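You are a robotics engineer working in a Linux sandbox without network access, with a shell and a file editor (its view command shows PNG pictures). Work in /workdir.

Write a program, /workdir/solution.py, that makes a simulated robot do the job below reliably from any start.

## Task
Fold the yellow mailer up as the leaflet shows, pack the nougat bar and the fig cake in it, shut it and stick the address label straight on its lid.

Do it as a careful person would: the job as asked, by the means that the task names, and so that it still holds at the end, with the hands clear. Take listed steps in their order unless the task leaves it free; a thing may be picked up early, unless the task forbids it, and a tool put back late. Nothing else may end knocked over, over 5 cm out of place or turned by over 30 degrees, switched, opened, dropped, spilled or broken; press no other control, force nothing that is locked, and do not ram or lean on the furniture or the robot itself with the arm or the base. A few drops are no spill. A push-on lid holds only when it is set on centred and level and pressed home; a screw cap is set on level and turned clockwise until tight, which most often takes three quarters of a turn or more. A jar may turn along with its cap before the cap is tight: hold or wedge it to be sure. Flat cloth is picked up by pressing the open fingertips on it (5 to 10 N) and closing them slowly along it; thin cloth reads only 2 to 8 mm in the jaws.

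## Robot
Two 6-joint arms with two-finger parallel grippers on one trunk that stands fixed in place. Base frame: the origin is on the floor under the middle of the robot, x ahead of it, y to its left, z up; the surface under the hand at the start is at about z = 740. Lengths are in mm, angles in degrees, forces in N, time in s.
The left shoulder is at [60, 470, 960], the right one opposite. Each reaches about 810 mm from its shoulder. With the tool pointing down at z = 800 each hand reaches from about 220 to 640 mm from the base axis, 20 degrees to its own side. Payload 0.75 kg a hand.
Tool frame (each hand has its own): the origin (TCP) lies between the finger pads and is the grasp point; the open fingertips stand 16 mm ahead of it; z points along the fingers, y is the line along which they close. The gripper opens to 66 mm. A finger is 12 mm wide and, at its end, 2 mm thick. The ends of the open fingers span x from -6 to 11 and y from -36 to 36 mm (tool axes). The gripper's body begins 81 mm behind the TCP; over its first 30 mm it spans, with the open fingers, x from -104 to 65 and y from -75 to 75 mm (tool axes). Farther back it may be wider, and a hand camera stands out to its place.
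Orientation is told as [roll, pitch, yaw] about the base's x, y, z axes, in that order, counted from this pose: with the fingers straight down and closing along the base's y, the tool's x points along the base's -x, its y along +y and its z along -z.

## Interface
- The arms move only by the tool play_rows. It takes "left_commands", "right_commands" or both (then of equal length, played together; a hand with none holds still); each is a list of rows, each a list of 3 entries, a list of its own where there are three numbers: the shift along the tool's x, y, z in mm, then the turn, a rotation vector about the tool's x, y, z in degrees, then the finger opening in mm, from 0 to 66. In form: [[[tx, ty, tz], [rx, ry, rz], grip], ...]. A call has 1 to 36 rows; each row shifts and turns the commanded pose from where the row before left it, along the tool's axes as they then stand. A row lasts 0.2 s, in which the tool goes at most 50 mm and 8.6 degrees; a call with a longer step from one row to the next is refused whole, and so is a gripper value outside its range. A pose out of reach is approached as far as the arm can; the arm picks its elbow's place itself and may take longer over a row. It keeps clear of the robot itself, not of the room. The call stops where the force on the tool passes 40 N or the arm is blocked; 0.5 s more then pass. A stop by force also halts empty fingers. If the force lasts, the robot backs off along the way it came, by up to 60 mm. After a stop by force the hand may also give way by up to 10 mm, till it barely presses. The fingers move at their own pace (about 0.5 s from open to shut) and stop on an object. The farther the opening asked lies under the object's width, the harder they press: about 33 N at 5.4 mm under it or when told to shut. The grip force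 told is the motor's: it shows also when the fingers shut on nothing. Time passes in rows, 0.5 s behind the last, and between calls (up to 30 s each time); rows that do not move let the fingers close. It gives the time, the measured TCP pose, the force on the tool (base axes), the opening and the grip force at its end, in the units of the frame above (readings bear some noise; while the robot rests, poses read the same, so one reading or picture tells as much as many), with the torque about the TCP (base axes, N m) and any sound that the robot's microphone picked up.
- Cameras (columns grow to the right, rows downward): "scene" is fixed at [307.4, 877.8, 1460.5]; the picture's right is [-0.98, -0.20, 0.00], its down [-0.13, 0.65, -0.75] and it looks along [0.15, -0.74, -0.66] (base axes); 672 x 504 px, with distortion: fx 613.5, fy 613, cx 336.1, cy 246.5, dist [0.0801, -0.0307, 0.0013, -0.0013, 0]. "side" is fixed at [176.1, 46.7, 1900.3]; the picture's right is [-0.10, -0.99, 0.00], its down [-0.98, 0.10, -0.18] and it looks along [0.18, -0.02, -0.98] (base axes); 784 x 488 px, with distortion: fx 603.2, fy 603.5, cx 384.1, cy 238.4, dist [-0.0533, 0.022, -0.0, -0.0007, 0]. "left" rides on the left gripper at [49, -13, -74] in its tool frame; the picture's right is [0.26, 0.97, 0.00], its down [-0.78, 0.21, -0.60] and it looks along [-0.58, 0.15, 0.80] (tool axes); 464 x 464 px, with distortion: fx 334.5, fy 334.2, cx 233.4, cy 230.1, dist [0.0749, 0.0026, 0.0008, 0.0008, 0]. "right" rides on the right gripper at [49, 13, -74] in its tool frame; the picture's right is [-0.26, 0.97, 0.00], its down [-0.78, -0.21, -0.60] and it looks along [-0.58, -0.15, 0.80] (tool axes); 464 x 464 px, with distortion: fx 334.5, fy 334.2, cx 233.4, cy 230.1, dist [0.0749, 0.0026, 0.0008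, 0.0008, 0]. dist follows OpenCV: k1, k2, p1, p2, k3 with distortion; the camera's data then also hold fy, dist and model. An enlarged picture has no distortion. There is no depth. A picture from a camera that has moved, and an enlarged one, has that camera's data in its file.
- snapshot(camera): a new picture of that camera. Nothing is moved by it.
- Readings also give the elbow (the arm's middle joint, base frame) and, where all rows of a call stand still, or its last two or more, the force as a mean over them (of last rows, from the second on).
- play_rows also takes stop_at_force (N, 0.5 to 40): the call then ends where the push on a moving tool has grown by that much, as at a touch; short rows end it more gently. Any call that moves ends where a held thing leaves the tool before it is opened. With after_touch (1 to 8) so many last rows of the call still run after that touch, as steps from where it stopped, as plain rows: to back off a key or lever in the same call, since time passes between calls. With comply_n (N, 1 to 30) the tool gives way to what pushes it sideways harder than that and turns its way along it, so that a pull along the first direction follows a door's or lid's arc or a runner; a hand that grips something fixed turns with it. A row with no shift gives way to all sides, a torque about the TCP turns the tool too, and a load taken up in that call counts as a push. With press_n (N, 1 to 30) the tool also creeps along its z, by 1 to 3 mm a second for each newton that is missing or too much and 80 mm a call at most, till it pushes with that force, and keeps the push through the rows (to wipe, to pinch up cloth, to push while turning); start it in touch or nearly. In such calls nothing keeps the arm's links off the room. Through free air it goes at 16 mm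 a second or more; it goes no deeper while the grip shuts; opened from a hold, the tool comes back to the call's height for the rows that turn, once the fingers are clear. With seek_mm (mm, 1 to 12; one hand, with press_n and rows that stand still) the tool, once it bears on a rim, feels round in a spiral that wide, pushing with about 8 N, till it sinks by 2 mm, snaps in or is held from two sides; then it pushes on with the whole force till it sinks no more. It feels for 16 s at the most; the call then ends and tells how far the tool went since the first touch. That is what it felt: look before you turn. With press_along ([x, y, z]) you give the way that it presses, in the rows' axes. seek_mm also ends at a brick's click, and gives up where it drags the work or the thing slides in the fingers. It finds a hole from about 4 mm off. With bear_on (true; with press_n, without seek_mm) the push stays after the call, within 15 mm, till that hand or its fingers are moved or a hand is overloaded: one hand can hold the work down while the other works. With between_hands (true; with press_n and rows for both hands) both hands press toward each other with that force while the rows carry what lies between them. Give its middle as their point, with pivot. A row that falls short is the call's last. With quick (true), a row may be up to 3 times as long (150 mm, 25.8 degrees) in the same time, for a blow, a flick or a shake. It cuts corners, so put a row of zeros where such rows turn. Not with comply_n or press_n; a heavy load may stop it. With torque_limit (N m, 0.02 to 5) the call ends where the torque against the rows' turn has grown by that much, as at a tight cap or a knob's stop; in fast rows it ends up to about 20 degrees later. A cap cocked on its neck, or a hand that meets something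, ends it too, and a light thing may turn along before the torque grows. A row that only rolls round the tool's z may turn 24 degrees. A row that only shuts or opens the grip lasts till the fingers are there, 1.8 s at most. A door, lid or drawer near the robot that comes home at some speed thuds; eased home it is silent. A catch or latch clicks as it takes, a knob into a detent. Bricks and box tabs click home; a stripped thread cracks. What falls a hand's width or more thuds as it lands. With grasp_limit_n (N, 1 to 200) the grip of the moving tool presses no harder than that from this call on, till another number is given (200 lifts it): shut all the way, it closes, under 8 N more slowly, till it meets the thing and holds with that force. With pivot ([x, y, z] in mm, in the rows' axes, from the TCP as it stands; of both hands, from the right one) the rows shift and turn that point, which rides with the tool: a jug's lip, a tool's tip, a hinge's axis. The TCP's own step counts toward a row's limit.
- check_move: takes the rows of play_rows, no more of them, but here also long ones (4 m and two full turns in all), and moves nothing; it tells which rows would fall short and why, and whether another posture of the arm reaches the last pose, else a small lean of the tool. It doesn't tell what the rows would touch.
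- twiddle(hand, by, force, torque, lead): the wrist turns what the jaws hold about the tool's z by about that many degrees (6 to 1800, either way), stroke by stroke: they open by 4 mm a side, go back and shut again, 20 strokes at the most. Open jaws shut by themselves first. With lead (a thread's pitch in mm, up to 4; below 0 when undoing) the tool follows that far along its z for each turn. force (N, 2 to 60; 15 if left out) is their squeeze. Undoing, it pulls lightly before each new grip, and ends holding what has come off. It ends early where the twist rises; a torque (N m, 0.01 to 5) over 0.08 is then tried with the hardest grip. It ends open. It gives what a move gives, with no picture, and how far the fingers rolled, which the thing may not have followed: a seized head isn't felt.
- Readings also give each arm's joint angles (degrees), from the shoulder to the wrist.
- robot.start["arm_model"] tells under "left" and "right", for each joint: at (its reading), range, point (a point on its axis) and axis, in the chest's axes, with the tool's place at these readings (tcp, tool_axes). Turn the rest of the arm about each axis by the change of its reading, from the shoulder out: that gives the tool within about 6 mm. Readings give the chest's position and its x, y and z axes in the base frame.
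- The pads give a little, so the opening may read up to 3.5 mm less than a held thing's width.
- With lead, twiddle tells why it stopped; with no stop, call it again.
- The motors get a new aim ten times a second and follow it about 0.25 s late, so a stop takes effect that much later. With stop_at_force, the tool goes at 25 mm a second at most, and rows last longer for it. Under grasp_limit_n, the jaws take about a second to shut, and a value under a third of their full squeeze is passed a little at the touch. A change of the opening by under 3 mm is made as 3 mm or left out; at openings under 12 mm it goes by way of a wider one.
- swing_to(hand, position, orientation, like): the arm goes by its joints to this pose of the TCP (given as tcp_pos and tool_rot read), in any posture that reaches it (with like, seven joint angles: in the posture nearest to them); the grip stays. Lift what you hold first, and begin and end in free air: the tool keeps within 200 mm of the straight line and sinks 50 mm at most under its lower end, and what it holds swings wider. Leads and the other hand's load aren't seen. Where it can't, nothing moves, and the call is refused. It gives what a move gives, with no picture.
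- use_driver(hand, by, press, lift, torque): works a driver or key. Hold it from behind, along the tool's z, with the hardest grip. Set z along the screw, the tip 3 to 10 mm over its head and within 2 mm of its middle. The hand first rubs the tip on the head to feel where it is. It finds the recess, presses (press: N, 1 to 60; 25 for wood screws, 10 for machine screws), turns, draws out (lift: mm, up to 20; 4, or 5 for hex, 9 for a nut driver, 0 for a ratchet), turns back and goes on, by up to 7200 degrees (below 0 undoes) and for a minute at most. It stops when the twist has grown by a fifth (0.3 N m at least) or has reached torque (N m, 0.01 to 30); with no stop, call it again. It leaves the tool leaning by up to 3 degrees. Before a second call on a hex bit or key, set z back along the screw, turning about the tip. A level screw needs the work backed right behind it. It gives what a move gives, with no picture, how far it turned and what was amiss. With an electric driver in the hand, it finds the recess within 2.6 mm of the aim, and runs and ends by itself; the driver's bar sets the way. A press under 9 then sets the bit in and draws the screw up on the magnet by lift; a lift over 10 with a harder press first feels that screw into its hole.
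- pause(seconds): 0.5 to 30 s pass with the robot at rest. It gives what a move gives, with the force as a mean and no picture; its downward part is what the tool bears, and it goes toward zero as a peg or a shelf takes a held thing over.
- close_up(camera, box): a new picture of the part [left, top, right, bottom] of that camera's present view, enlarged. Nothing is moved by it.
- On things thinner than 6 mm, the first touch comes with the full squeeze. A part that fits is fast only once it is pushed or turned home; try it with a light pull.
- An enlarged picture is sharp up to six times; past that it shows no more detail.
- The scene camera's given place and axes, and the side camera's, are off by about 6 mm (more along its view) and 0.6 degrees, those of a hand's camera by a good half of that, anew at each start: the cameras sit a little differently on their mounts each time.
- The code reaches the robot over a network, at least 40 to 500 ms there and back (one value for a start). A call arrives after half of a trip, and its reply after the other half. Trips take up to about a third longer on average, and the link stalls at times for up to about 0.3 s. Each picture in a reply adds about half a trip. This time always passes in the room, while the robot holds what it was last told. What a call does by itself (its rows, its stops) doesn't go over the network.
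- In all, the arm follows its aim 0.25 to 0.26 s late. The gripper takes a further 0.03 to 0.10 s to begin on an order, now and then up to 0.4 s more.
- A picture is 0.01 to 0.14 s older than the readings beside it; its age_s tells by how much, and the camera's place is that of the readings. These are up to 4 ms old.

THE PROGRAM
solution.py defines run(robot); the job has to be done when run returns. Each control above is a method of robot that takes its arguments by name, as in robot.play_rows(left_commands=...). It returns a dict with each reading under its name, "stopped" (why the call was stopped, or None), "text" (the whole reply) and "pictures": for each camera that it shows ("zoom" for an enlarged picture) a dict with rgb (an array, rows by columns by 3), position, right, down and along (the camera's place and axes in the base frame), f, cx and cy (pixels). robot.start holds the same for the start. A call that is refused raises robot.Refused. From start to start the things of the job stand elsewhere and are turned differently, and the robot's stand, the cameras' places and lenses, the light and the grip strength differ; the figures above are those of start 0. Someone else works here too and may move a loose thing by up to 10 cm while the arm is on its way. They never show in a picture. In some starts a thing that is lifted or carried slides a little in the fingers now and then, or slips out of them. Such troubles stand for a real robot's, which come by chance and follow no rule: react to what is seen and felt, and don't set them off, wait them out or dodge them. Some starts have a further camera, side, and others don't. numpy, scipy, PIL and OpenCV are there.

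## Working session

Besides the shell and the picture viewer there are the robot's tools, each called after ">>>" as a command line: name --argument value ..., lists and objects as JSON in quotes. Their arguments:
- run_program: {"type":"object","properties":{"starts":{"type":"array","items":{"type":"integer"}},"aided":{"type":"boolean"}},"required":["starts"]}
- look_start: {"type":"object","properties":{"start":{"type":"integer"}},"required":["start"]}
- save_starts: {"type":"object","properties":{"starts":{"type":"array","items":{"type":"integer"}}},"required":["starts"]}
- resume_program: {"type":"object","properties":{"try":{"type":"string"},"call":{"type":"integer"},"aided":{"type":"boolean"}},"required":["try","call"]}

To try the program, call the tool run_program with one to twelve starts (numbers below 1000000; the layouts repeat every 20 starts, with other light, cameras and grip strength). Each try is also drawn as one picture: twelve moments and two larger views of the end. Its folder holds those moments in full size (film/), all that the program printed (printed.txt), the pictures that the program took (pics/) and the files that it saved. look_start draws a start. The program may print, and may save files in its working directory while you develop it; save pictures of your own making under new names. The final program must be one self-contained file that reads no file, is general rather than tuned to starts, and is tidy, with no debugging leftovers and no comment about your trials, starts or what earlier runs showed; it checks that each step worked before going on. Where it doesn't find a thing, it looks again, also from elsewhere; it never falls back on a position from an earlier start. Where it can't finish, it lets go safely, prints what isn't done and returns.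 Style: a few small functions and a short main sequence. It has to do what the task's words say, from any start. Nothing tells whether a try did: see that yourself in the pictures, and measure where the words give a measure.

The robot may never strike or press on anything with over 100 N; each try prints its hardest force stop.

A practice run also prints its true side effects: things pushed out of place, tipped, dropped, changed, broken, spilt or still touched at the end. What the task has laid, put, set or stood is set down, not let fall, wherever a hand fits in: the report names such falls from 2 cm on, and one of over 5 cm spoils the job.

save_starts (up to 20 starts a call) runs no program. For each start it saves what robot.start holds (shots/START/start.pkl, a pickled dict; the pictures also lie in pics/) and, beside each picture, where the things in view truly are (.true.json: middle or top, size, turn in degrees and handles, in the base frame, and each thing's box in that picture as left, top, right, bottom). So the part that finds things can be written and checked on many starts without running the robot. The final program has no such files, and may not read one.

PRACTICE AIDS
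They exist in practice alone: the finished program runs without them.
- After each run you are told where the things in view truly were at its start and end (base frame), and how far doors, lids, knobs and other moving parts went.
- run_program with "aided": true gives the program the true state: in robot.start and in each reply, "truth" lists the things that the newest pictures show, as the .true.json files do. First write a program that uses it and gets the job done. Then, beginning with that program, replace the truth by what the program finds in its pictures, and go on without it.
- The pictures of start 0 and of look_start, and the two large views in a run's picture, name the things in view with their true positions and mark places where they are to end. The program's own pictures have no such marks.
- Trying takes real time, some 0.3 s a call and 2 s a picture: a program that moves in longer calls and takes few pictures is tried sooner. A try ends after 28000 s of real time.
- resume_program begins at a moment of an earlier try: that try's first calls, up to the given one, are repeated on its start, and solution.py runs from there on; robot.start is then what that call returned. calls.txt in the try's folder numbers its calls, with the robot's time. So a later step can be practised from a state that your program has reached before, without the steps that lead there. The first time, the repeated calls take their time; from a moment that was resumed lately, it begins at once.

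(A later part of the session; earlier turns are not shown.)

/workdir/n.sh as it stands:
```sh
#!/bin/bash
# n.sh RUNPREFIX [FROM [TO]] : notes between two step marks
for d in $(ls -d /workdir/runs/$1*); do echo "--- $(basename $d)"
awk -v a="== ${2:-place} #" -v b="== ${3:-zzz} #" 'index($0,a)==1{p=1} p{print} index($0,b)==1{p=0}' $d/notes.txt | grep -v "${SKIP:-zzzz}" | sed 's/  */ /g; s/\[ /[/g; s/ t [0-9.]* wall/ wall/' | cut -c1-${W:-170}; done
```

```bash
cd /workdir; cat src/j_*.py src/k_*.py src/l_*.py src/y_*.py src/z_*.py
```

```text
def fold_ear(end,wall,farthest):
    """Pushes the ear of the front or back wall in, and beyond, so that it stays there."""
    bench=end.bench; arm=end.near; ear=wall+' ear'; sign=1 if wall=='back' else -1; slant=cos_sin(end[wall])[0]
    def aims(angle):
        end[ear]=np.clip(angle,0,178); by=lambda *values:np.interp(angle,[0,60,90,160],values); height=by(21,22,23,23)
        R=Rz(sign*by(5,-2,-6,-18 if wall=='back' else -9))@Ry(by(52,55,58,62))@axes(-EZ,x=EX)
        point=[95,59-CARD/2+height*slant,height]+Rz(-angle)@[by(42,41,40,37),by(10,5,5,4),0]
        return {arm:end.aim(tip(point*[1,sign,1],R),0)}
    before=end[ear]; start=aims(min(before,60)-18)[arm].pose; end[ear]=before
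    arm.travel(Aim(shift(0,0,75)@start@shift(0,0,-35),0)); arm.go(Aim(shift(0,0,20)@start@shift(0,0,-15)),Aim(start),step=15)
    bench.follow(aims,np.ravel(between([[min(before,60)-18],[farthest]],8)),wait=1); tr(bench,'ear in')
    bench.follow(aims,np.ravel(between([[farthest],[72]],6))); end[ear]=80; arm.back_off(30); arm.rise(60)
    bench.look(ear,or_else=[end.named(**{ear:0})],spare=arm)
def under_side(end):
    """Gets a finger under the side's flaps while the other hand tips the mailer, and keeps it under their edge as it is set down."""
    bench=end.bench; arm=end.near; flat=bench.mailer.pose; frame=flat@end.flip; by_back_wall=end.far.hold.panel=='back'
    if by_back_wall: y,height,tipped=24,16,flat@about([0,-59,0],Rx(36))
    else: y,height,tipped=0,72,shift(0,0,52)@frame@about([-100,0,0],Ry(-12))@end.flip
    def at(x,z): return Aim(frame@tip([x,y,z],Ry(42)@axes(-EZ,x=-EY))@end.flip_tool,0)
    def under_edge():
        x,_,z=apply(inv(frame)@bench.mailer.pose@end.flip,[98,y*1.5,0]); return {arm:at(x+np.sqrt(121**2-(height+30-z)**2)-12,height)}
    arm.travel(at(255,height+60)); carry(bench,tipped,2,wait=1,**{'back':76} if by_back_wall else {}); tr(bench,'tipped')
    arm.go(at(234,height),under_edge()[arm],step=12); tr(bench,'at edge')
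    carry(bench,flat,10,step=8,along=under_edge,**{'back':80} if by_back_wall else {}); tr(bench,'lowered')
    return [(8,2,2,35,y,42,0,0,0,0),(30,4,4,24,y-10,42,0,0,0,0)] if by_back_wall else [(50,5,5,22,y,42,0,0,0,0)]
def lean_back_wall(bench,angle):
    """Keeps a held back wall a little short of upright: leaning in, it would get under the side wall's top."""
    if any(arm.hold and arm.hold.panel=='back' for arm in bench.arms.values()): carry(bench,press=12,back=angle)
def roll_side(end):
    """Raises the outer wall and rolls the inner one over the ears, with one finger holding the front wall upright.

    A key gives the three creases' angles; where the finger is on the inner wall; the hand's leans, turn and opening; and its push.
    """
    bench=end.bench; arm=end.near; slip=0; front_is_loose=end.far.hold.panel=='back'; sprung=end['top'],end['inner']
    def aims(key):
        end['outer'],top,inner,radius,y,outward,forward,yaw,width,force=key; end['top'],end['inner']=np.maximum((top,inner),sprung)
        flap=end.panel('inner'); R=Ry(outward)@Rx(forward)@Rz(-yaw)@axes(-EZ,x=-EY); force=max(force,6*(end['top']>top+15))
        return {arm:end.aim(tip(apply(flap,[164+radius,y+slip,-1.5]),R,-width/2),width,force*flap[:3,2])}
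    def spanning(top,inner,radius,y,reach,height,force):
        """The key at which the second finger is so far in front of the first, and at this height."""
        top_now,inner_now=np.maximum((top,inner),sprung); drop=61.6+6.8*cos_sin(top_now)[0]+radius*cos_sin(top_now+inner_now)[0]-height
        return 90,top,inner,radius,y,4,np.degrees(np.arctan2(drop,reach)),-92,min(np.hypot(drop,reach),66),force
    def move(tag,*more,wait=1):
        keys.extend(more); bench.follow(aims,between(keys,[5,6,6,4,6,6,6,7,6,4]),wait=wait); del keys[:-1]; tr(bench,tag)
    if end['outer']<25: keys=under_side(end)
    else:
        keys=[(end['outer']-15,*sprung,20,-6,48,0,0,0,0)]; start=aims(keys[0])[arm]
        arm.travel(Aim(shift(0,0,30)@start.pose@shift(0,0,-40),0)); arm.go(start,step=15)
    move('half',(60,8,6,17,-6,48,0,0,0,0)); bench.look('half',or_else=[end.named(outer=0,top=0,inner=0)])
    if end['outer']<40: raise Trouble('the side flaps slipped off the finger')
    if front_is_loose: lean_back_wall(bench,85); bench.look('wall')
    move('up',(78,16,8,19,-40,30,8,-30,0,0),(90,31,10,19,-44,6,8,-92,0,3))
    for ear in ('front ear','back ear'): bench.mailer.bend(end.name(ear),90,2)
    bench.look('up')
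    move('open',spanning(32,10,18,-44,66,68,3),wait=3); move('over',spanning(33 if front_is_loose else 42,10,18,-43,53,41,3)); end['front']=88
    move('upright',spanning(40 if front_is_loose else 54,11,17,-34,29.3,47,3))
    for tried in range(3*front_is_loose):
        bench.look('upright',or_else=[{'front':55}]); miss=87-end['front']; lean_back_wall(bench,86.5)
        if miss>20: raise Trouble('the finger missed the front wall')
        if abs(miss)<2.4 or tried==2: break
        slip+=np.clip(miss*.85,-5,7); move('again',keys[0]); end['front']=87
    move('flat',spanning(60,12,17,-34,29,46,4),spanning(88,12,16,-34,28.8,41.3,7)); move('locked',spanning(98,18,18,-34,29.2,40,10)); slip=0
    move('swung',spanning(98,20,20,-34,54,37,8),(90,98,22,20,-32,4,12,-140,56,8),(90,98,24,20,-30,10,10,-180,45,7)); bench.look('swung'); lean_back_wall(bench,86)
    move('deep',(90,92,40,32,-30,8,8,-180,52,3),(90,90,50,45,-30,6,6,-180,52,2)); move('rolled',(90,88,72,46,-28,3,4,-180,27,1)); move('home',(90,88,82,46,-26,0,2,-180,17,0))
def astride(end,x,height,tilt,width,force=0): return end.aim(tip([x,-26,height],Ry(tilt)@Rx(2)@axes(-EZ,x=EY)),width,-force*EZ)
def seat_tabs(end):
    """Clamps the rolled wall and rocks the hand, bearing down more each time, till the tabs click into the base."""
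    bench=end.bench; arm=end.near; bench.heard=''
    def rock(tilt,x=95,force=0,width=0):
        arm.go(astride(end,x,17,tilt,width,force),turn=2,wait=1); tr(bench,'rock %d %d'%(tilt,force),tabs(end))
    for tilt in (3,6,9,12): rock(tilt,90+tilt/3)
    for force in (3,6,9,12):
        rock(0,force=force); rock(-7,force=force)
        if 'click' in bench.heard: break
        rock(0); arm.set_grip(12.5); rock(6,width=12.5); bench.look('tabs'); lean_back_wall(bench,85); arm.set_grip(0)
    else: raise Trouble(f'the tabs of the {end.hand} wall do not click')
    end['top']=end['inner']=90; arm.unload(); arm.set_grip(30); arm.back_off(70); bench.look('rolled')
def fold_side(end):
    arm=end.near
    if end['top']+end['inner']<160: roll_side(end)
    else: arm.travel(astride(end,92,85,0,40)); arm.go(astride(end,92,17,0,40),step=12); arm.settle()
    seat_tabs(end)
def press_top(end):
    """Presses the rolled wall down, so that its tabs go home."""
    def at(height,force=0): return end.aim(tip([92,-15,height],axes(-EZ,x=EY)),0,-force*EZ)
    arm=end.near; arm.go(at(75),at(68)); arm.settle(); arm.go(at(62),at(62,18),step=4,wait=1); tr(end.bench,'pressed'); arm.go(at(62),at(100))
    for panel in ('outer','top','inner','front ear','back ear','front','back'): end.bench.mailer.bend(end.name(panel),90,.5 if ' ' in end.name(panel) else 1.5)
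def take_side(end):
    """This hand takes hold of its finished side wall, and the other one lets go."""
    take(end,'outer',inv(end.panel('outer'))@tip([94.8,-20,18],Rx(6)@axes(-EZ,x=EY)))
    if end.far.hold: let_go(end.far,30,25); end.far.rise(60); end.far.back_off(45); end.far.park()
    end.bench.look('holds side')
def slide_to(bench,x,y):
    for arm in bench.arms.values():
        if not arm.hold: arm.park()
    carry(bench,on_table(x,y,-90)); carry(bench,press=12,wait=1); bench.look('slid')
def fold_wing(end):
    """Pushes a wing of the lid round with one finger and squeezes it flat with the other behind the lid.

    The mailer gives way to the push; the readings of the hand that holds it tell how far.
    """
    bench=end.bench; arm=end.near; R=Ry(68)@axes(-EZ,x=EX); lid=end['lid']; in_hand=inv(end.far.at())@bench.mailer.pose
    def aim(angle,force=0):
        end['wing']=max(angle,0); end['lid']=lid+np.interp(angle,[0,25,90],[0,6,0]); by=lambda *values:np.interp(angle,[0,40,90,135],values)
        point=apply(end.panel('lid'),[87,158,CARD/2])+Rz(-angle)@[by(34,33,31,30),by(6,4,3,1.5),0]; width=np.clip(64-point[1],8,66) if angle>30 else 20
        return end.aim(finger(point,R,width,-EY),width,Rz(-angle)@EY*-force*by(0,1,1,.5))
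    start=aim(-20); arm.travel(Aim(shift(0,0,40)@start.pose@shift(0,0,-50),start.grip)); arm.go(start,aim(-4),step=15)
    for angle in range(8,173,12):
        arm.go(aim(angle,6)); arm.trim(); held=end.far.at()@in_hand; bench.mailer.pose=on_table(*held[:2,3],yaw_of(held))
        tr(bench,'wing %d'%angle,held[:2,3],round(yaw_of(held)),TRUTH.get('yellow mailer',{}).get('yaw'))
    arm.bias=np.zeros(6); arm.set_grip(0); tr(bench,'wing flat')
    arm.go(*[aim(angle) for angle in range(164,70,-8)]); end['wing']=95; arm.back_off(50); bench.look('wing',or_else=[end.named(wing=20)],spare=arm)
    if end['wing']<84: raise Trouble(f'the {end.hand} wing does not stay folded')
def leave_side(end):
    arm=end.near
    if arm.hold: let_go(arm,24); arm.go(end.aim(shift(90,-30,30)@end.local(arm.aim())))
    arm.park()
def check_pin(arm):
    if arm.at()[2,3]<arm.aim()[2,3]-9: arm.bench.pin_at-=2; raise Trouble(f'the {arm.hand} hand slipped off the side wall')
def pin_down(end):
    """This hand holds the mailer down with the flanks of its open fingers on the wall's top, clear of the lid."""
    def at(x,height,force=0): return end.aim(tip([x,-14,height+5],Ry(75)@axes(-EZ,x=EX)),46,-force*EZ)
    arm=end.near; arm.travel(at(150,90),wait=1); end.bench.look('pin',by=arm); x=end.bench.pin_at
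    arm.go(at(x+4,76),at(x,68)); arm.settle(); arm.go(at(x,62),at(x,62,15),step=4,wait=1); tr(end.bench,'pinned'); check_pin(arm)
def crease_tuck(end):
    """Bends the tuck flap over, with the lid wide open."""
    bench=end.bench; arm=end.near; take(end,'tuck',pinch(71,255,172,-1))
    carry(bench,press=0,turn=6,wait=1,tuck=104,lid=0); tr(bench,'creased'); carry(bench,press=0,turn=6,tuck=62)
    let_go(arm,16,90); end['tuck']=52; bench.look('tuck',or_else=[{'tuck':20},{'lid':25}]); check_pin(end.far)
    if end['tuck']<38: raise Trouble('the tuck flap does not stay folded')
def on_lid(end,angle,force):
    """The aim with a fingertip pressing on the lid at an angle."""
    end['lid']=angle; return end.aim(finger(apply(end.panel('lid'),[0,196,-1]),Rx(20)@Ry(15)@axes(-EZ,x=EX),66,EY),66,-force*EZ)
def tuck_in(end):
    """Brings the lid down with a finger on each side of the tuck's crease, so that the tuck goes in behind the front wall."""
    bench=end.bench; arm=end.near
    def straddle(key):
        end['lid'],end['tuck'],radius,tilt,standoff,force,slack=key; lid=end.panel('lid')
        point=apply(end.panel('tuck'),[0,232.5+radius,-1-standoff]); width=(apply(lid,-EZ)-point)@lid[:3,2]/(Rx(tilt)@EY@lid[:3,2])
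        width=np.clip(width+slack,1.8*slack,66)
        return end.aim(finger(point,Rx(tilt)@Ry(15)@axes(-EZ,x=EX),width,-EY),width,-force*lid[:3,1])
    keys=[(end['lid'],end['tuck'],33,5,15,0,25),(end['lid'],end['tuck'],33,5,0,0,20),(18,78,33,5,0,4,10),(42,103,33,5,0,5,0),(55,110,33,14,0,5,0),(64,110,32,20,0,5,0),(72,106,30,24,0,5,0)]
    keys=[(max(key[0],min(end['lid'],55)),max(key[1],end['tuck']),*key[2:]) for key in keys]
    start=straddle(keys[0]); arm.travel(end.aim(shift(150,0,30)@end.local(start.pose),start.grip)); arm.go(Aim(shift(0,0,25)@start.pose),start)
    for key in between(keys,[5,9,9,9,30,9,8]):
        arm.go(straddle(key)); arm.trim(); tr(bench,'lid %d %d'%tuple(key[:2]))
        if key[0]<52 and arm.at()[2,3]>arm.aim()[2,3]+15: bench.pin_at+=2.5; raise Trouble('the lid is caught on the way down')
    arm.bias=np.zeros(6); arm.go(on_lid(end,72,4),wait=1); end['tuck']=102
    end.far.unload(); end.far.rise(12); end.far.back_off(50); end.far.park(); bench.look('opened',or_else=[{'tuck':55}])
    if end['tuck']<75: raise Trouble('the tuck flap went down outside the front wall')
def shut_lid(end):
    bench=end.bench; arm=end.near
    if end['lid']<66 or end['tuck']<85: pin_down(end.other()); crease_tuck(end); tuck_in(end)
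    else: arm.travel(Aim(shift(0,0,40)@on_lid(end,70,0).pose,66))
    arm.go(*[on_lid(end,angle,8) for angle in range(75,91,3)],on_lid(end,90,15),wait=1); tr(bench,'shut'); arm.rise(70); end['tuck']=90
    arm.park(); bench.look('shut',or_else=[{'lid':72,'tuck':102},{'lid':55,'tuck':60},{'lid':30,'tuck':60}])
    if end['lid']<78: raise Trouble('the lid does not stay shut')
class Thing(NamedTuple):
    """Something loose: its size, the height of its top, its colour and the hand on whose side it lies."""
    name:str
    size:tuple
    top:float
    likeness:object
    hand:str
CAKE=Thing('fig cake',(100,50,18),TABLE+18,like_purple,'left')
NOUGAT=Thing('nougat bar',(135,45,17),TABLE+17,like_cream,'left')
LABEL=Thing('address label',(76,50,0),TABLE+75.5,like_paper,'right')
SURE=.65
def spot(bench,thing,cameras,guess,reach,turn=90):
    rating,where=find_block(cameras,thing.size,thing.likeness,guess,reach,turn); spotted(thing,cameras,rating,where); return rating,where
def seek(bench,thing):
    """Pose of a thing's top, as the fixed cameras show it or else the hand's camera from one place after another."""
    arm=bench.arms[thing.hand]; middle=pose([400,400*SIDE[arm.hand],thing.top],np.eye(3)); area=apply(middle,corners((-240,240),(-240,240),[0]))
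    rating,where=spot(bench,thing,[bench.picture(name,area) for name in bench.rig.fixed],middle,240)
    for target in [where[:3,3],*apply(middle,corners((-90,90),(-130,0,130),[0]))]:
        if rating>SURE: break
        for M in arm.view_poses(target,330,0)[:1]:
            arm.travel(Aim(M,66),wait=1); rating,where=spot(bench,thing,[bench.picture(arm.hand)],middle,240)
    if rating<=SURE: raise Trouble(f'the {thing.name} is nowhere to be seen')
    bench.empty|=(np.linalg.norm(VOXELS[...,:2]-where[:2,3],axis=-1)<95)&(VOXELS[...,2]>thing.top)
    return where
def map_feeder(bench):
    """Marks the feeder behind the label as solid: its dark sides mirror the table, and so may pass for empty space."""
    local=apply(inv(label_pose(seek(bench,LABEL))),VOXELS)
    bench.empty&=~((np.abs(local[...,:2]-[0,57])<60).all(-1)&(local[...,2]<0))
def sight(bench,thing):
    """Pose of a thing's top as the hand's camera has it from close by."""
    arm=bench.arms[thing.hand]; where=seek(bench,thing)
    for M in arm.view_poses(where[:3,3],240,0)[:2]+arm.view_poses(where[:3,3],330,10)[:1]:
        arm.travel(Aim(M,66),wait=1); rating,seen=spot(bench,thing,[bench.picture(arm.hand)],where,120)
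        if rating>SURE: return seen
    raise Trouble(f'the {thing.name} is no longer where it was')
def roomiest(arm,choices):
    """From the first list of poses of which the arm reaches any, one with room to spare; else None."""
    obstacles=arm.bench.obstacles(arm)
    for poses in choices:
        reached=[M for M in poses if arm.reaches(M) and arm.reaches(shift(0,0,70)@M)]
        if reached: return max(reached,key=lambda M:min(arm.gap(arm.solve(shift(0,0,40)@M),66,obstacles,0),30)-abs(arm.solve(M)[5])/100)
def rake(arm,thing,where):
    """Draws a food that lies too near the robot out on to the table, with the fingertips behind it."""
    behind=apply(where,corners(*np.outer(thing.size[:2],(-.5,.5)),[0]))[:,0].min()-12; R=Ry(45)@axes(-EZ,y=EY)
    def at(x,height): return Aim(tip([x,where[1,3],TABLE+height],R),40)
    if behind>260 or not arm.reaches(at(behind,8).pose): raise Trouble(f'the {thing.name} is out of reach')
    arm.travel(at(behind+15,70)); arm.go(at(behind,35),step=12); arm.settle(); arm.go(at(behind,9),at(behind+55,9),at(behind+45,13),at(behind+50,70),step=8)
def check_grip(arm,thing):
    if abs(arm.width()-thing.size[1]+1)>5: raise Trouble(f'the {thing.name} is not in the fingers')
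def grip_food(bench,thing,depth):
    """Shuts the fingers softly on a food's long sides, upright if there is room. Gives the tool's pose, or None if it has to look again."""
    arm=bench.arms[thing.hand]; where=sight(bench,thing)
    def grasps(pitch,skew): return [where@tip([0,0,-depth],Rz(skew+turn)@Ry(pitch)@axes(-EZ,y=EY)) for turn in (0,180)]
    grasp=roomiest(arm,[grasps(0,0),grasps(0,7),grasps(0,-7),grasps(22,0)+grasps(-22,0)])
    if grasp is None: return rake(arm,thing,where)
    arm.travel(Aim(grasp@shift(0,0,-50),66)); arm.settle(2); rating,seen=spot(bench,thing,[bench.picture(arm.hand)],where,16,10)
    if rating<.5 or apart(seen,where)[0]>12: return None
    grasp=seen@inv(where)@grasp; arm.go(Aim(grasp@shift(0,0,-depth-10)),step=12); arm.settle(); arm.go(Aim(grasp),step=6); arm.settle(4); tr(bench,'around')
    arm.picked_at=grasp; arm.set_grip(0,rows=9,grasp_limit_n=4); tr(bench,'gripped'); check_grip(arm,thing); return grasp
def pick_up(bench,thing,depth):
    """Lifts a food. One that can only be taken aslant is first set down farther from the robot."""
    arm=bench.arms[thing.hand]
    for _ in range(4):
        grasp=grip_food(bench,thing,depth)
        if grasp is None: continue
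        if grasp[2,2]<-.99: arm.go(Aim(shift(0,0,85)@grasp),step=15); check_grip(arm,thing); return
        arm.go(*[Aim(shift(x,0,z)@grasp) for x,z in ((0,10),(65,10),(65,1))],step=8); arm.settle()
        arm.set_grip(66,grasp_limit_n=200); arm.picked_at=None; arm.back_off(60)
    raise Trouble(f'the {thing.name} does not stay where it is')
def pack(bench,thing,depth,y,height,tilt):
    """Lays a food in the mailer. The hand leans as far as it needs to pass between the front wall and the lid."""
    arm=bench.arms[thing.hand]; pick_up(bench,thing,depth)
    def place(side,offset=(0,0,0),lean_by=tilt):
        return bench.mailer.pose@shift(*offset)@pose([0,y,height],Rx(lean_by))@tip([0,0,thing.size[2]/2-depth],axes(-EZ,x=side*EX))
    side=1 if arm.reaches(place(1)) and arm.reaches(place(1,(0,-60,75))) else -1
    arm.travel(Aim(place(side,(0,-70,80)))); arm.settle(2); check_grip(arm,thing); bench.look('packing')
    arm.go(Aim(place(side,(0,-20,62),max(tilt,0))),Aim(place(side,(0,min(-tilt/4,-2),25),max(tilt,0))),step=12); arm.settle(2); tr(bench,'above')
    arm.go(Aim(place(side)),step=6); arm.settle(2); tr(bench,'low'); check_grip(arm,thing)
    arm.set_grip(thing.size[1]+5+max(tilt,0)/3,grasp_limit_n=200); arm.picked_at=None; tr(bench,'let go')
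    arm.go(Aim(place(side,(0,-max(tilt,0)/3,20),max(tilt,0))),Aim(place(side,(0,-50,95),max(tilt,0))),step=12); arm.park(); bench.look('packed'); note(TRUTH.get(thing.name),TRUTH.get('yellow mailer'))
def withdraw(arm):
    """A hand puts back what it carries, lets go and gets out of the way."""
    arm.hold=None
    if not arm.idle(): arm.give_in()
    if arm.picked_at is not None and arm.squeeze()>1.5 and arm.width()>10:
        with suppress(Trouble): arm.travel(Aim(shift(0,0,50)@arm.picked_at)); arm.go(Aim(arm.picked_at),step=8)
    arm.picked_at=None; arm.set_grip(min(arm.width()+16,66),grasp_limit_n=200)
    if arm.idle(): return
    for way_out in (arm.back_off,arm.rise):
        with suppress(Trouble): way_out(45)
    arm.park()
def set_down(bench,before):
    """Clears the hands away, except those that still hold the mailer: they set it down where it was before."""
    holders=[arm for arm in bench.arms.values() if arm.hold and arm.hold.panel!='tuck' and arm.width()>.8]
    loose=[arm for arm in bench.arms.values() if arm not in holders]
    if loose: bench.go({arm:Aim(arm.aim()) for arm in loose})
    for arm in loose: withdraw(arm)
    if holders:
        bench.mailer.pose=holders[0].aim()@inv(holders[0].hold.pose())@bench.mailer.pose
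        angles={name:max(before.angles[name],45) for name in (arm.hold.end.name(arm.hold.panel) for arm in holders)}
        carry(bench,before.pose,**angles); carry(bench,press=12,wait=1)
def start_over(bench,before,holds):
    """Gets back to how things stood before a step, as far as the creases let it."""
    set_down(bench,before)
    for arm in bench.arms.values():
        if arm.hold and arm.hold not in holds: withdraw(arm)
    if before is None: return
    mailer=bench.mailer; bent={name:angle-before.angles[name] for name,angle in mailer.angles.items() if abs(angle-before.angles[name])>8}
    for name in bent: mailer.doubt[name]=14
    if not any(arm.hold for arm in bench.arms.values()): mailer.pose=on_table(*mailer.pose[:2,3],yaw_of(mailer.pose))
    bench.look('again',or_else=[{name:before.angles[name]+share*bend for name,bend in bent.items()} for share in (0,.35,.7)])
    for hold in holds:
        if not hold.end.near.hold:
            take(hold.end,hold.panel,hold.grasp); carry(bench,before.pose,**{hold.end.name(hold.panel):before.angles[hold.end.name(hold.panel)]})
            carry(bench,press=12,wait=1); bench.look('held again')
def attempt(bench,name,step,*arguments):
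    """Does a step, again if need be. Tells whether it worked; if not, the hands have let go."""
    holds=[arm.hold for arm in bench.arms.values() if arm.hold]; before=bench.mailer and Mailer(bench.mailer.pose,bench.mailer.angles)
    for tried in range(6):
        try:
            bench.tries=tried
            if tried: start_over(bench,before,holds)
            step(*arguments); return True
        except (Trouble,bench.robot.Refused) as trouble: print(f'{name}: {trouble}'); note('TROUBLE',trouble,'#%d'%CALLS[0],true_angles())
    with suppress(Trouble,bench.robot.Refused): set_down(bench,before)
    for arm in bench.arms.values():
        with suppress(Trouble,bench.robot.Refused): withdraw(arm)
    return False
def survey(bench):
    for arm in bench.arms.values(): arm.park()
    bench.find_blank()
def fold_ears(end,farthest):
    for wall in ('front','back'):
        for extra in (0,8,14):
            if end[wall+' ear']<72: fold_ear(end,wall,min(farthest+extra,172))
        if end[wall+' ear']<65: raise Trouble(f'the {end.hand} {wall} ear does not stay folded')
def steps(bench):
    left,right=End(bench,'left'),End(bench,'right')
    return [('survey',survey,bench),('calibrate left',bench.calibrate,left.near),('calibrate right',bench.calibrate,right.near),('feeder',map_feeder,bench),('place',place_blank,bench),
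        ('front',raise_front,left),('crease',crease_front,left),('back',raise_back,right),
        ('left ears',fold_ears,left,146),('left side',fold_side,left),('left top',press_top,left),('left hold',take_side,left),('slide',slide_to,bench,385,100),
        ('right ears',fold_ears,right,165),('right side',fold_side,right),('right top',press_top,right),('centre',slide_to,bench,395,90),
        ('right wing',fold_wing,right),('right hold',take_side,right),('firm',slide_to,bench,395,90),('left wing',fold_wing,left),('leave',leave_side,right),
        ('cake',pack,bench,CAKE,10,25.5,23,24),('nougat',pack,bench,NOUGAT,6,-21.5,25,-8),('shut',shut_lid,left),('label',stick_label,bench)]
```

```bash
cd /workdir; W=150 ./n.sh 081_start155 front crease | head -120; cat dev2/harness.py
```

```text
--- 081_start155
== front #54 wall 284 pic 49 rows 200 cpu 25
plan [447.6 37.8 -107.1] [455. 30. -110.] 2
look edge #59 scleri 0.92 [402 53 -1 -107] e[0 4 0] 
 . stand #65 L e[1 3 1] w29.5 g0 R e[1 -2 1] w65.5 g0 
 . front 0 #67 L e[8 2 2] w31.9 g6 R e[-4 0 0] w66.0 g0 15 0.2
 . front 0 #68 L e[8 2 2] w32.2 g8 R e[-4 0 0] w66.0 g1 17 0.2
 . front 13 #69 back=3 L e[8 3 -3] w31.7 g5 R e[-4 0 0] w66.0 g0 17 2.9
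 . front 16 #70 back=3 L e[7 3 -5] w31.7 g5 R e[-4 0 0] w66.0 g0 19 3.4
 . front 17 #71 back=4 L e[7 3 -6] w32.2 g8 R e[-4 0 0] w66.0 g0 21 3.5
 . front 17 #72 L e[27 6 1] w30.0 g0 R e[-3 0 0] w66.0 g0 21 0.0
TROUBLE the edge of the front wall slipped off the finger #72 
look again #86 scleri 0.95 [401 56 0 -108] e[-2 3 0] 
plan [448.3 40.9 -107.7] [455. 30. -110.] 2
look edge #91 scleri 0.92 [402 57 -1 -108] e[-1 4 0] 
 . stand #97 L e[1 2 1] w30.2 g1 R e[-1 0 1] w65.5 g0 
 . front 0 #99 L e[8 1 3] w32.2 g7 R e[-4 1 0] w66.0 g1 15 0.2
 . front 0 #100 L e[8 1 3] w32.6 g9 R e[-4 1 0] w66.0 g1 17 0.3
 . front 13 #101 back=2 L e[7 2 -4] w31.7 g6 R e[-3 1 0] w66.0 g0 17 2.5
 . front 17 #102 back=3 L e[7 2 -5] w31.7 g6 R e[-3 1 1] w66.0 g1 19 3.2
 . front 18 #103 back=4 L e[7 3 -5] w32.2 g7 R e[-3 1 1] w66.0 g1 21 3.6
 . front 18 #104 L e[24 6 1] w30.0 g0 R e[-4 2 0] w66.0 g1 21 0.0
TROUBLE the edge of the front wall slipped off the finger #104 
look again #118 scleri 0.95 [402 59 0 -108] e[-2 3 0] 
plan [449.2 43.7 -108.1] [455. 30. -110.] 2
look edge #123 scleri 0.90 [403 60 -1 -108] e[-1 4 0] 
 . stand #129 L e[2 2 1] w30.0 g0 R e[1 -1 0] w65.5 g0 
 . front 0 #131 L e[8 1 3] w32.2 g7 R e[-4 0 0] w66.0 g1 15 0.2
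 . front 0 #132 L e[8 1 3] w32.6 g9 R e[-3 0 0] w66.0 g1 17 0.3
 . front 13 #133 back=2 L e[7 1 -4] w31.7 g6 R e[-3 0 0] w66.0 g1 17 2.5
 . front 17 #134 L e[20 4 3] w30.0 g0 R e[-3 0 0] w66.0 g1 17 0.0
TROUBLE the edge of the front wall slipped off the finger #134 
look again #148 scleri 0.95 [400 63 0 -108] e[-2 3 0] 
plan [447.6 47.2 -107.8] [455. 30. -110.] 3
look edge #153 scleri 0.92 [401 63 -1 -108] e[-1 3 0] 
 . stand #159 L e[0 2 1] w30.7 g2 R e[1 1 1] w65.5 g0 
 . front 0 #161 L e[8 1 3] w32.2 g7 R e[-4 1 0] w66.0 g1 15 0.1
 . front 0 #162 L e[9 1 3] w32.4 g8 R e[-4 1 0] w66.0 g0 17 0.2
 . front 13 #163 back=2 L e[8 2 -4] w31.7 g6 R e[-4 1 0] w66.0 g0 17 2.5
 . front 17 #164 back=3 L e[7 2 -5] w31.7 g6 R e[-4 1 0] w66.0 g0 19 3.3
 . front 18 #165 back=4 L e[8 2 -5] w32.4 g8 R e[-4 1 0] w66.0 g0 21 3.6
 . front 18 #166 L e[24 5 1] w30.0 g0 R e[-4 1 0] w66.0 g1 21 0.0
TROUBLE the edge of the front wall slipped off the finger #166 
look again #180 scleri 0.95 [399 68 0 -108] e[-2 3 0] 
plan [446.4 52.7 -108.2] [455. 30. -110.] 3
spots ((-190, 0), (108, 183)) [455. 30. -110.]
 . down #183 L e[3 -1 1] w0.0 g24 R e[-6 6 1] w0.0 g25 
 . dragged #184 L e[1 3 0] w0.0 g25 R e[-7 9 0] w0.0 g26 
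look dragged #186 sc 0.84 [407 50 0 -109] e[-3 4 0] 
plan [454.5 33.8 -109. ] [454.5 33.8 -109. ] 1
look edge #191 scleri 0.91 [409 50 -1 -109] e[-1 4 0] 
 . stand #197 L e[2 2 1] w30.2 g1 R e[1 0 1] w65.3 g0 
 . front 0 #199 L e[6 1 2] w32.4 g8 R e[-3 2 0] w66.0 g1 15 0.3
 . front 13 #200 back=2 L e[5 1 -5] w31.7 g6 R e[-3 2 0] w66.0 g1 15 2.3
 . front 17 #201 back=3 L e[5 2 -6] w31.9 g6 R e[-3 2 0] w66.0 g1 17 3.3
TEXT []
TROUBLE stopped in row 7 (left hand): the force on the tool passed its limit at 40 N (the readings are from after the stop) (hand on the other arm); t
look again #216 scleri 0.93 [409 48 0 -110] e[-2 3 0] 
plan [456.3 31. -109.7] [456.3 31. -109.7] 1
look edge #221 scleri 0.91 [410 48 -1 -110] e[-1 3 0] 
 . stand #226 L e[1 1 1] w30.0 g0 R e[1 0 1] w65.5 g0 
 . front 0 #228 L e[7 1 3] w31.7 g6 R e[-2 -1 0] w66.0 g0 15 0.0
 . front 0 #229 L e[8 0 4] w32.4 g8 R e[-2 -1 0] w66.0 g1 17 0.1
 . front 13 #230 front=2 back=3 L e[7 0 2] w31.7 g6 R e[-2 -1 0] w66.0 g1 17 3.3
 . front 13 #231 front=2 back=3 L e[7 0 3] w31.9 g6 R e[-2 -1 0] w66.0 g1 19 3.4
 . front 13 #232 L e[21 4 8] w30.0 g0 R e[-2 -1 0] w66.0 g1 19 -0.0
TROUBLE the edge of the front wall slipped off the finger #232 
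GAVE UP
import pickle,time,traceback,os
np.set_printoptions(precision=1,suppress=True,linewidth=200)
NOTES=open('notes.txt','w'); LOOKS=[]; TRUTH={}; CALLS=[0]; SPENT=[0,0]
def note(*a,only=True):
    if only: print(*a,file=NOTES,flush=True)
LONG={'wall top':'top','inner wall':'inner','outer wall':'outer','lid wing':'wing','front wall':'front','back wall':'back','tuck flap':'tuck'}
def short(n): return {'back ear':'be','front ear':'fe','outer':'ou','top':'to','inner':'in','wing':'wi'}[n.split(' ',1)[1]]+n[0].upper() if ' ' in n else n
class Tape:
    def __init__(s,robot,start): s.robot=robot; s.Refused=robot.Refused; s.start=start
    def __getattr__(s,name):
        def call(**k):
            t=time.time(); r=getattr(s.robot,name)(**k); CALLS[0]+=1; SPENT[name=='play_rows']+=time.time()-t
            if name=='play_rows': TRUTH.clear()
            for x in r.get('truth') or []:
                n=x['name']
                if 'now' in x:
                    n=n[14:]
                    for a,b in LONG.items(): n=n.replace(a,b)
                    TRUTH[n]=x['now']; TRUTH['@'+n]=x
                else: TRUTH[n]=x
            return r
        return call
def true_angles(): return ' '.join('%s=%.0f'%(short(n),TRUTH[n]) for n in NAMES[1:] if n in TRUTH and abs(TRUTH[n])>1.5 and not n.endswith(MUTE[0]))
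MUTE=[()]
def mute(name): MUTE[0]=() if name in ('survey','calibrate left','calibrate right','feeder','place','front','crease','back','left ears','left side','left top') else ('left outer','left top','left inner','left back ear','left front ear') if name in ('left hold','slide','right ears','right side','right top') else ('outer','top','inner','ear')
def tr(b,tag='',*more):
    o=[]
    for h,a in b.arms.items():
        if not a.idle(): o.append('%s e%s w%.1f g%.0f'%(h[0].upper(),(a.at()[:3,3]-a.aim()[:3,3]).round().astype(int),a.width(),a.squeeze()))
    note(' .',tag,'#%d'%CALLS[0],true_angles(),*o,b.reading.get('heard',''),*more)
def checked(b,fit,tag):
    m=fit.mailer(); t=TRUTH.get('yellow mailer'); p=m.pose
    e='' if not t else 'e%s'%np.r_[p[:2,3]-t['centre'][:2],wrap(yaw_of(p)-t['yaw'])].round().astype(int)
    angs=' '.join('%s=%.0f%s'%(short(n),m.angles[n],('(%.0f)'%TRUTH[n] if n in TRUTH and abs(TRUTH[n]-m.angles[n])>3 else '')+'?'*int(sp>3)) for n,sp in zip(NAMES[1:],fit.spread[6:]) if (abs(m.angles[n])>4 or abs(TRUTH.get(n,0))>4) and not n.endswith(MUTE[0]))
    note('look',tag,'#%d'%CALLS[0],''.join(c.name[:2] for c in fit.cameras),'%.2f'%fit.score(),np.r_[p[:3,3]-[0,0,TABLE],yaw_of(p)].round().astype(int),e,angs)
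    LOOKS.append(dict(tag=tag,call=CALLS[0],truth=dict(TRUTH),belief=(fit.belief.pose,dict(fit.belief.angles)),doubt=fit.doubt[:22],seen=(m.pose,m.angles),
        cams=[{**c.__dict__,'rgb':cv2.imencode('.jpg',c.rgb.astype(np.uint8),[cv2.IMWRITE_JPEG_QUALITY,95])[1],'hidden':cv2.imencode('.png',c.hidden)[1]} for c in fit.cameras]))
KINDS=('Bench','Arm','Rig','Mailer','Camera','Hold','End')
class Saver(pickle.Pickler):
    def persistent_id(s,o):
        if isinstance(o,Tape): return 'robot'
        if isinstance(o,type) and o.__name__ in KINDS: return o.__name__
def load(path,tape):
    u=type('Loader',(pickle.Unpickler,),{'persistent_load':lambda s,i:tape if i=='robot' else globals()[i]})(open(path,'rb')); return u.load()
def save(b,name):
    with open('at_%s.pkl'%name.replace(' ','_'),'wb') as f: Saver(f).dump((b,CALLS[0],b.robot.start))
def mark(b,name):
    if len(getattr(b,'surveyed',[])) and name not in ('survey','calibrate left','calibrate right','feeder'): b.surveyed=[]
    save(b,name); note('==',name,'#%d'%CALLS[0],'t',b.reading['time'],'wall %.0f'%(time.time()-T0),'pic %.0f rows %.0f cpu %.0f'%(*SPENT,time.process_time()))
T0=time.time()
class Done(Exception): pass
def run(robot):
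    tape=Tape(robot,robot.start); first=None
    if RESUME:
        got=[(load('/workdir/runs/%s/at_%s.pkl'%(d,n.replace(' ','_')),tape),n,d) for d,n in RESUME]
        (b,CALLS[0],tape.start),first,d=min(got,key=lambda g:abs(g[0][0].reading['time']-robot.start['time'])+np.abs(np.subtract(g[0][0].reading['left_tcp_pos'],robot.start['left_tcp_pos'])).sum()); note('resumed',d,first)
    else:
        if NOSIDE==1 or NOSIDE==2 and round(robot.start['left_tcp_pos'][0]*10)%3==0: tape.start={**robot.start,'pictures':{k:v for k,v in robot.start['pictures'].items() if k!='side'}}
        b=Bench(tape)
    try:
        todo=steps(b); names=[s[0] for s in todo]
        for name,step,*arguments in todo[names.index(first) if first else 0:]:
            mark(b,name); mute(name)
            if name==UNTIL: break
            if not attempt(b,name,step,*arguments): note('GAVE UP'); break
        else: mark(b,'end')
    except Done: note('DONE')
    except Trouble as e: note('TROUBLE',e,'#%d'%CALLS[0]); print('TROUBLE',name,e)
    except Exception: note(traceback.format_exc()); print(traceback.format_exc()[-600:])
    finally: pickle.dump(LOOKS,open('looks.pkl','wb'))
def spotted(thing,cameras,rating,where):
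    t=TRUTH.get(thing.name); e='' if not t else 'e%s'%np.r_[where[:2,3]-t['centre'][:2],where[2,3]-t['foot_top_z'][1],wrap(yaw_of(where)-t['yaw'],180)].round().astype(int)
    note('spot',thing.name,'#%d'%CALLS[0],''.join(c.name[:2] for c in cameras),'%.2f'%rating,np.r_[where[:3,3],yaw_of(where)].round().astype(int),e)
    LOOKS.append(dict(tag=thing.name,call=CALLS[0],block=(thing.size,where),cams=[{**c.__dict__,'rgb':cv2.imencode('.jpg',c.rgb.astype(np.uint8))[1],'hidden':cv2.imencode('.png',c.hidden)[1]} for c in cameras]))
def tabs(end):
    try: P=panel_poses({n:TRUTH.get(end.hand+n[5:] if n.startswith('right') else n,0) for n in NAMES[1:]}); return 'tab %.1f %.1f to %.1f f %s'%(*apply(P['right inner'],[223.5,0,1.4])[::2],TRUTH[end.hand+' top'],TRUTH.get('front'))
    except Exception: return ''
```

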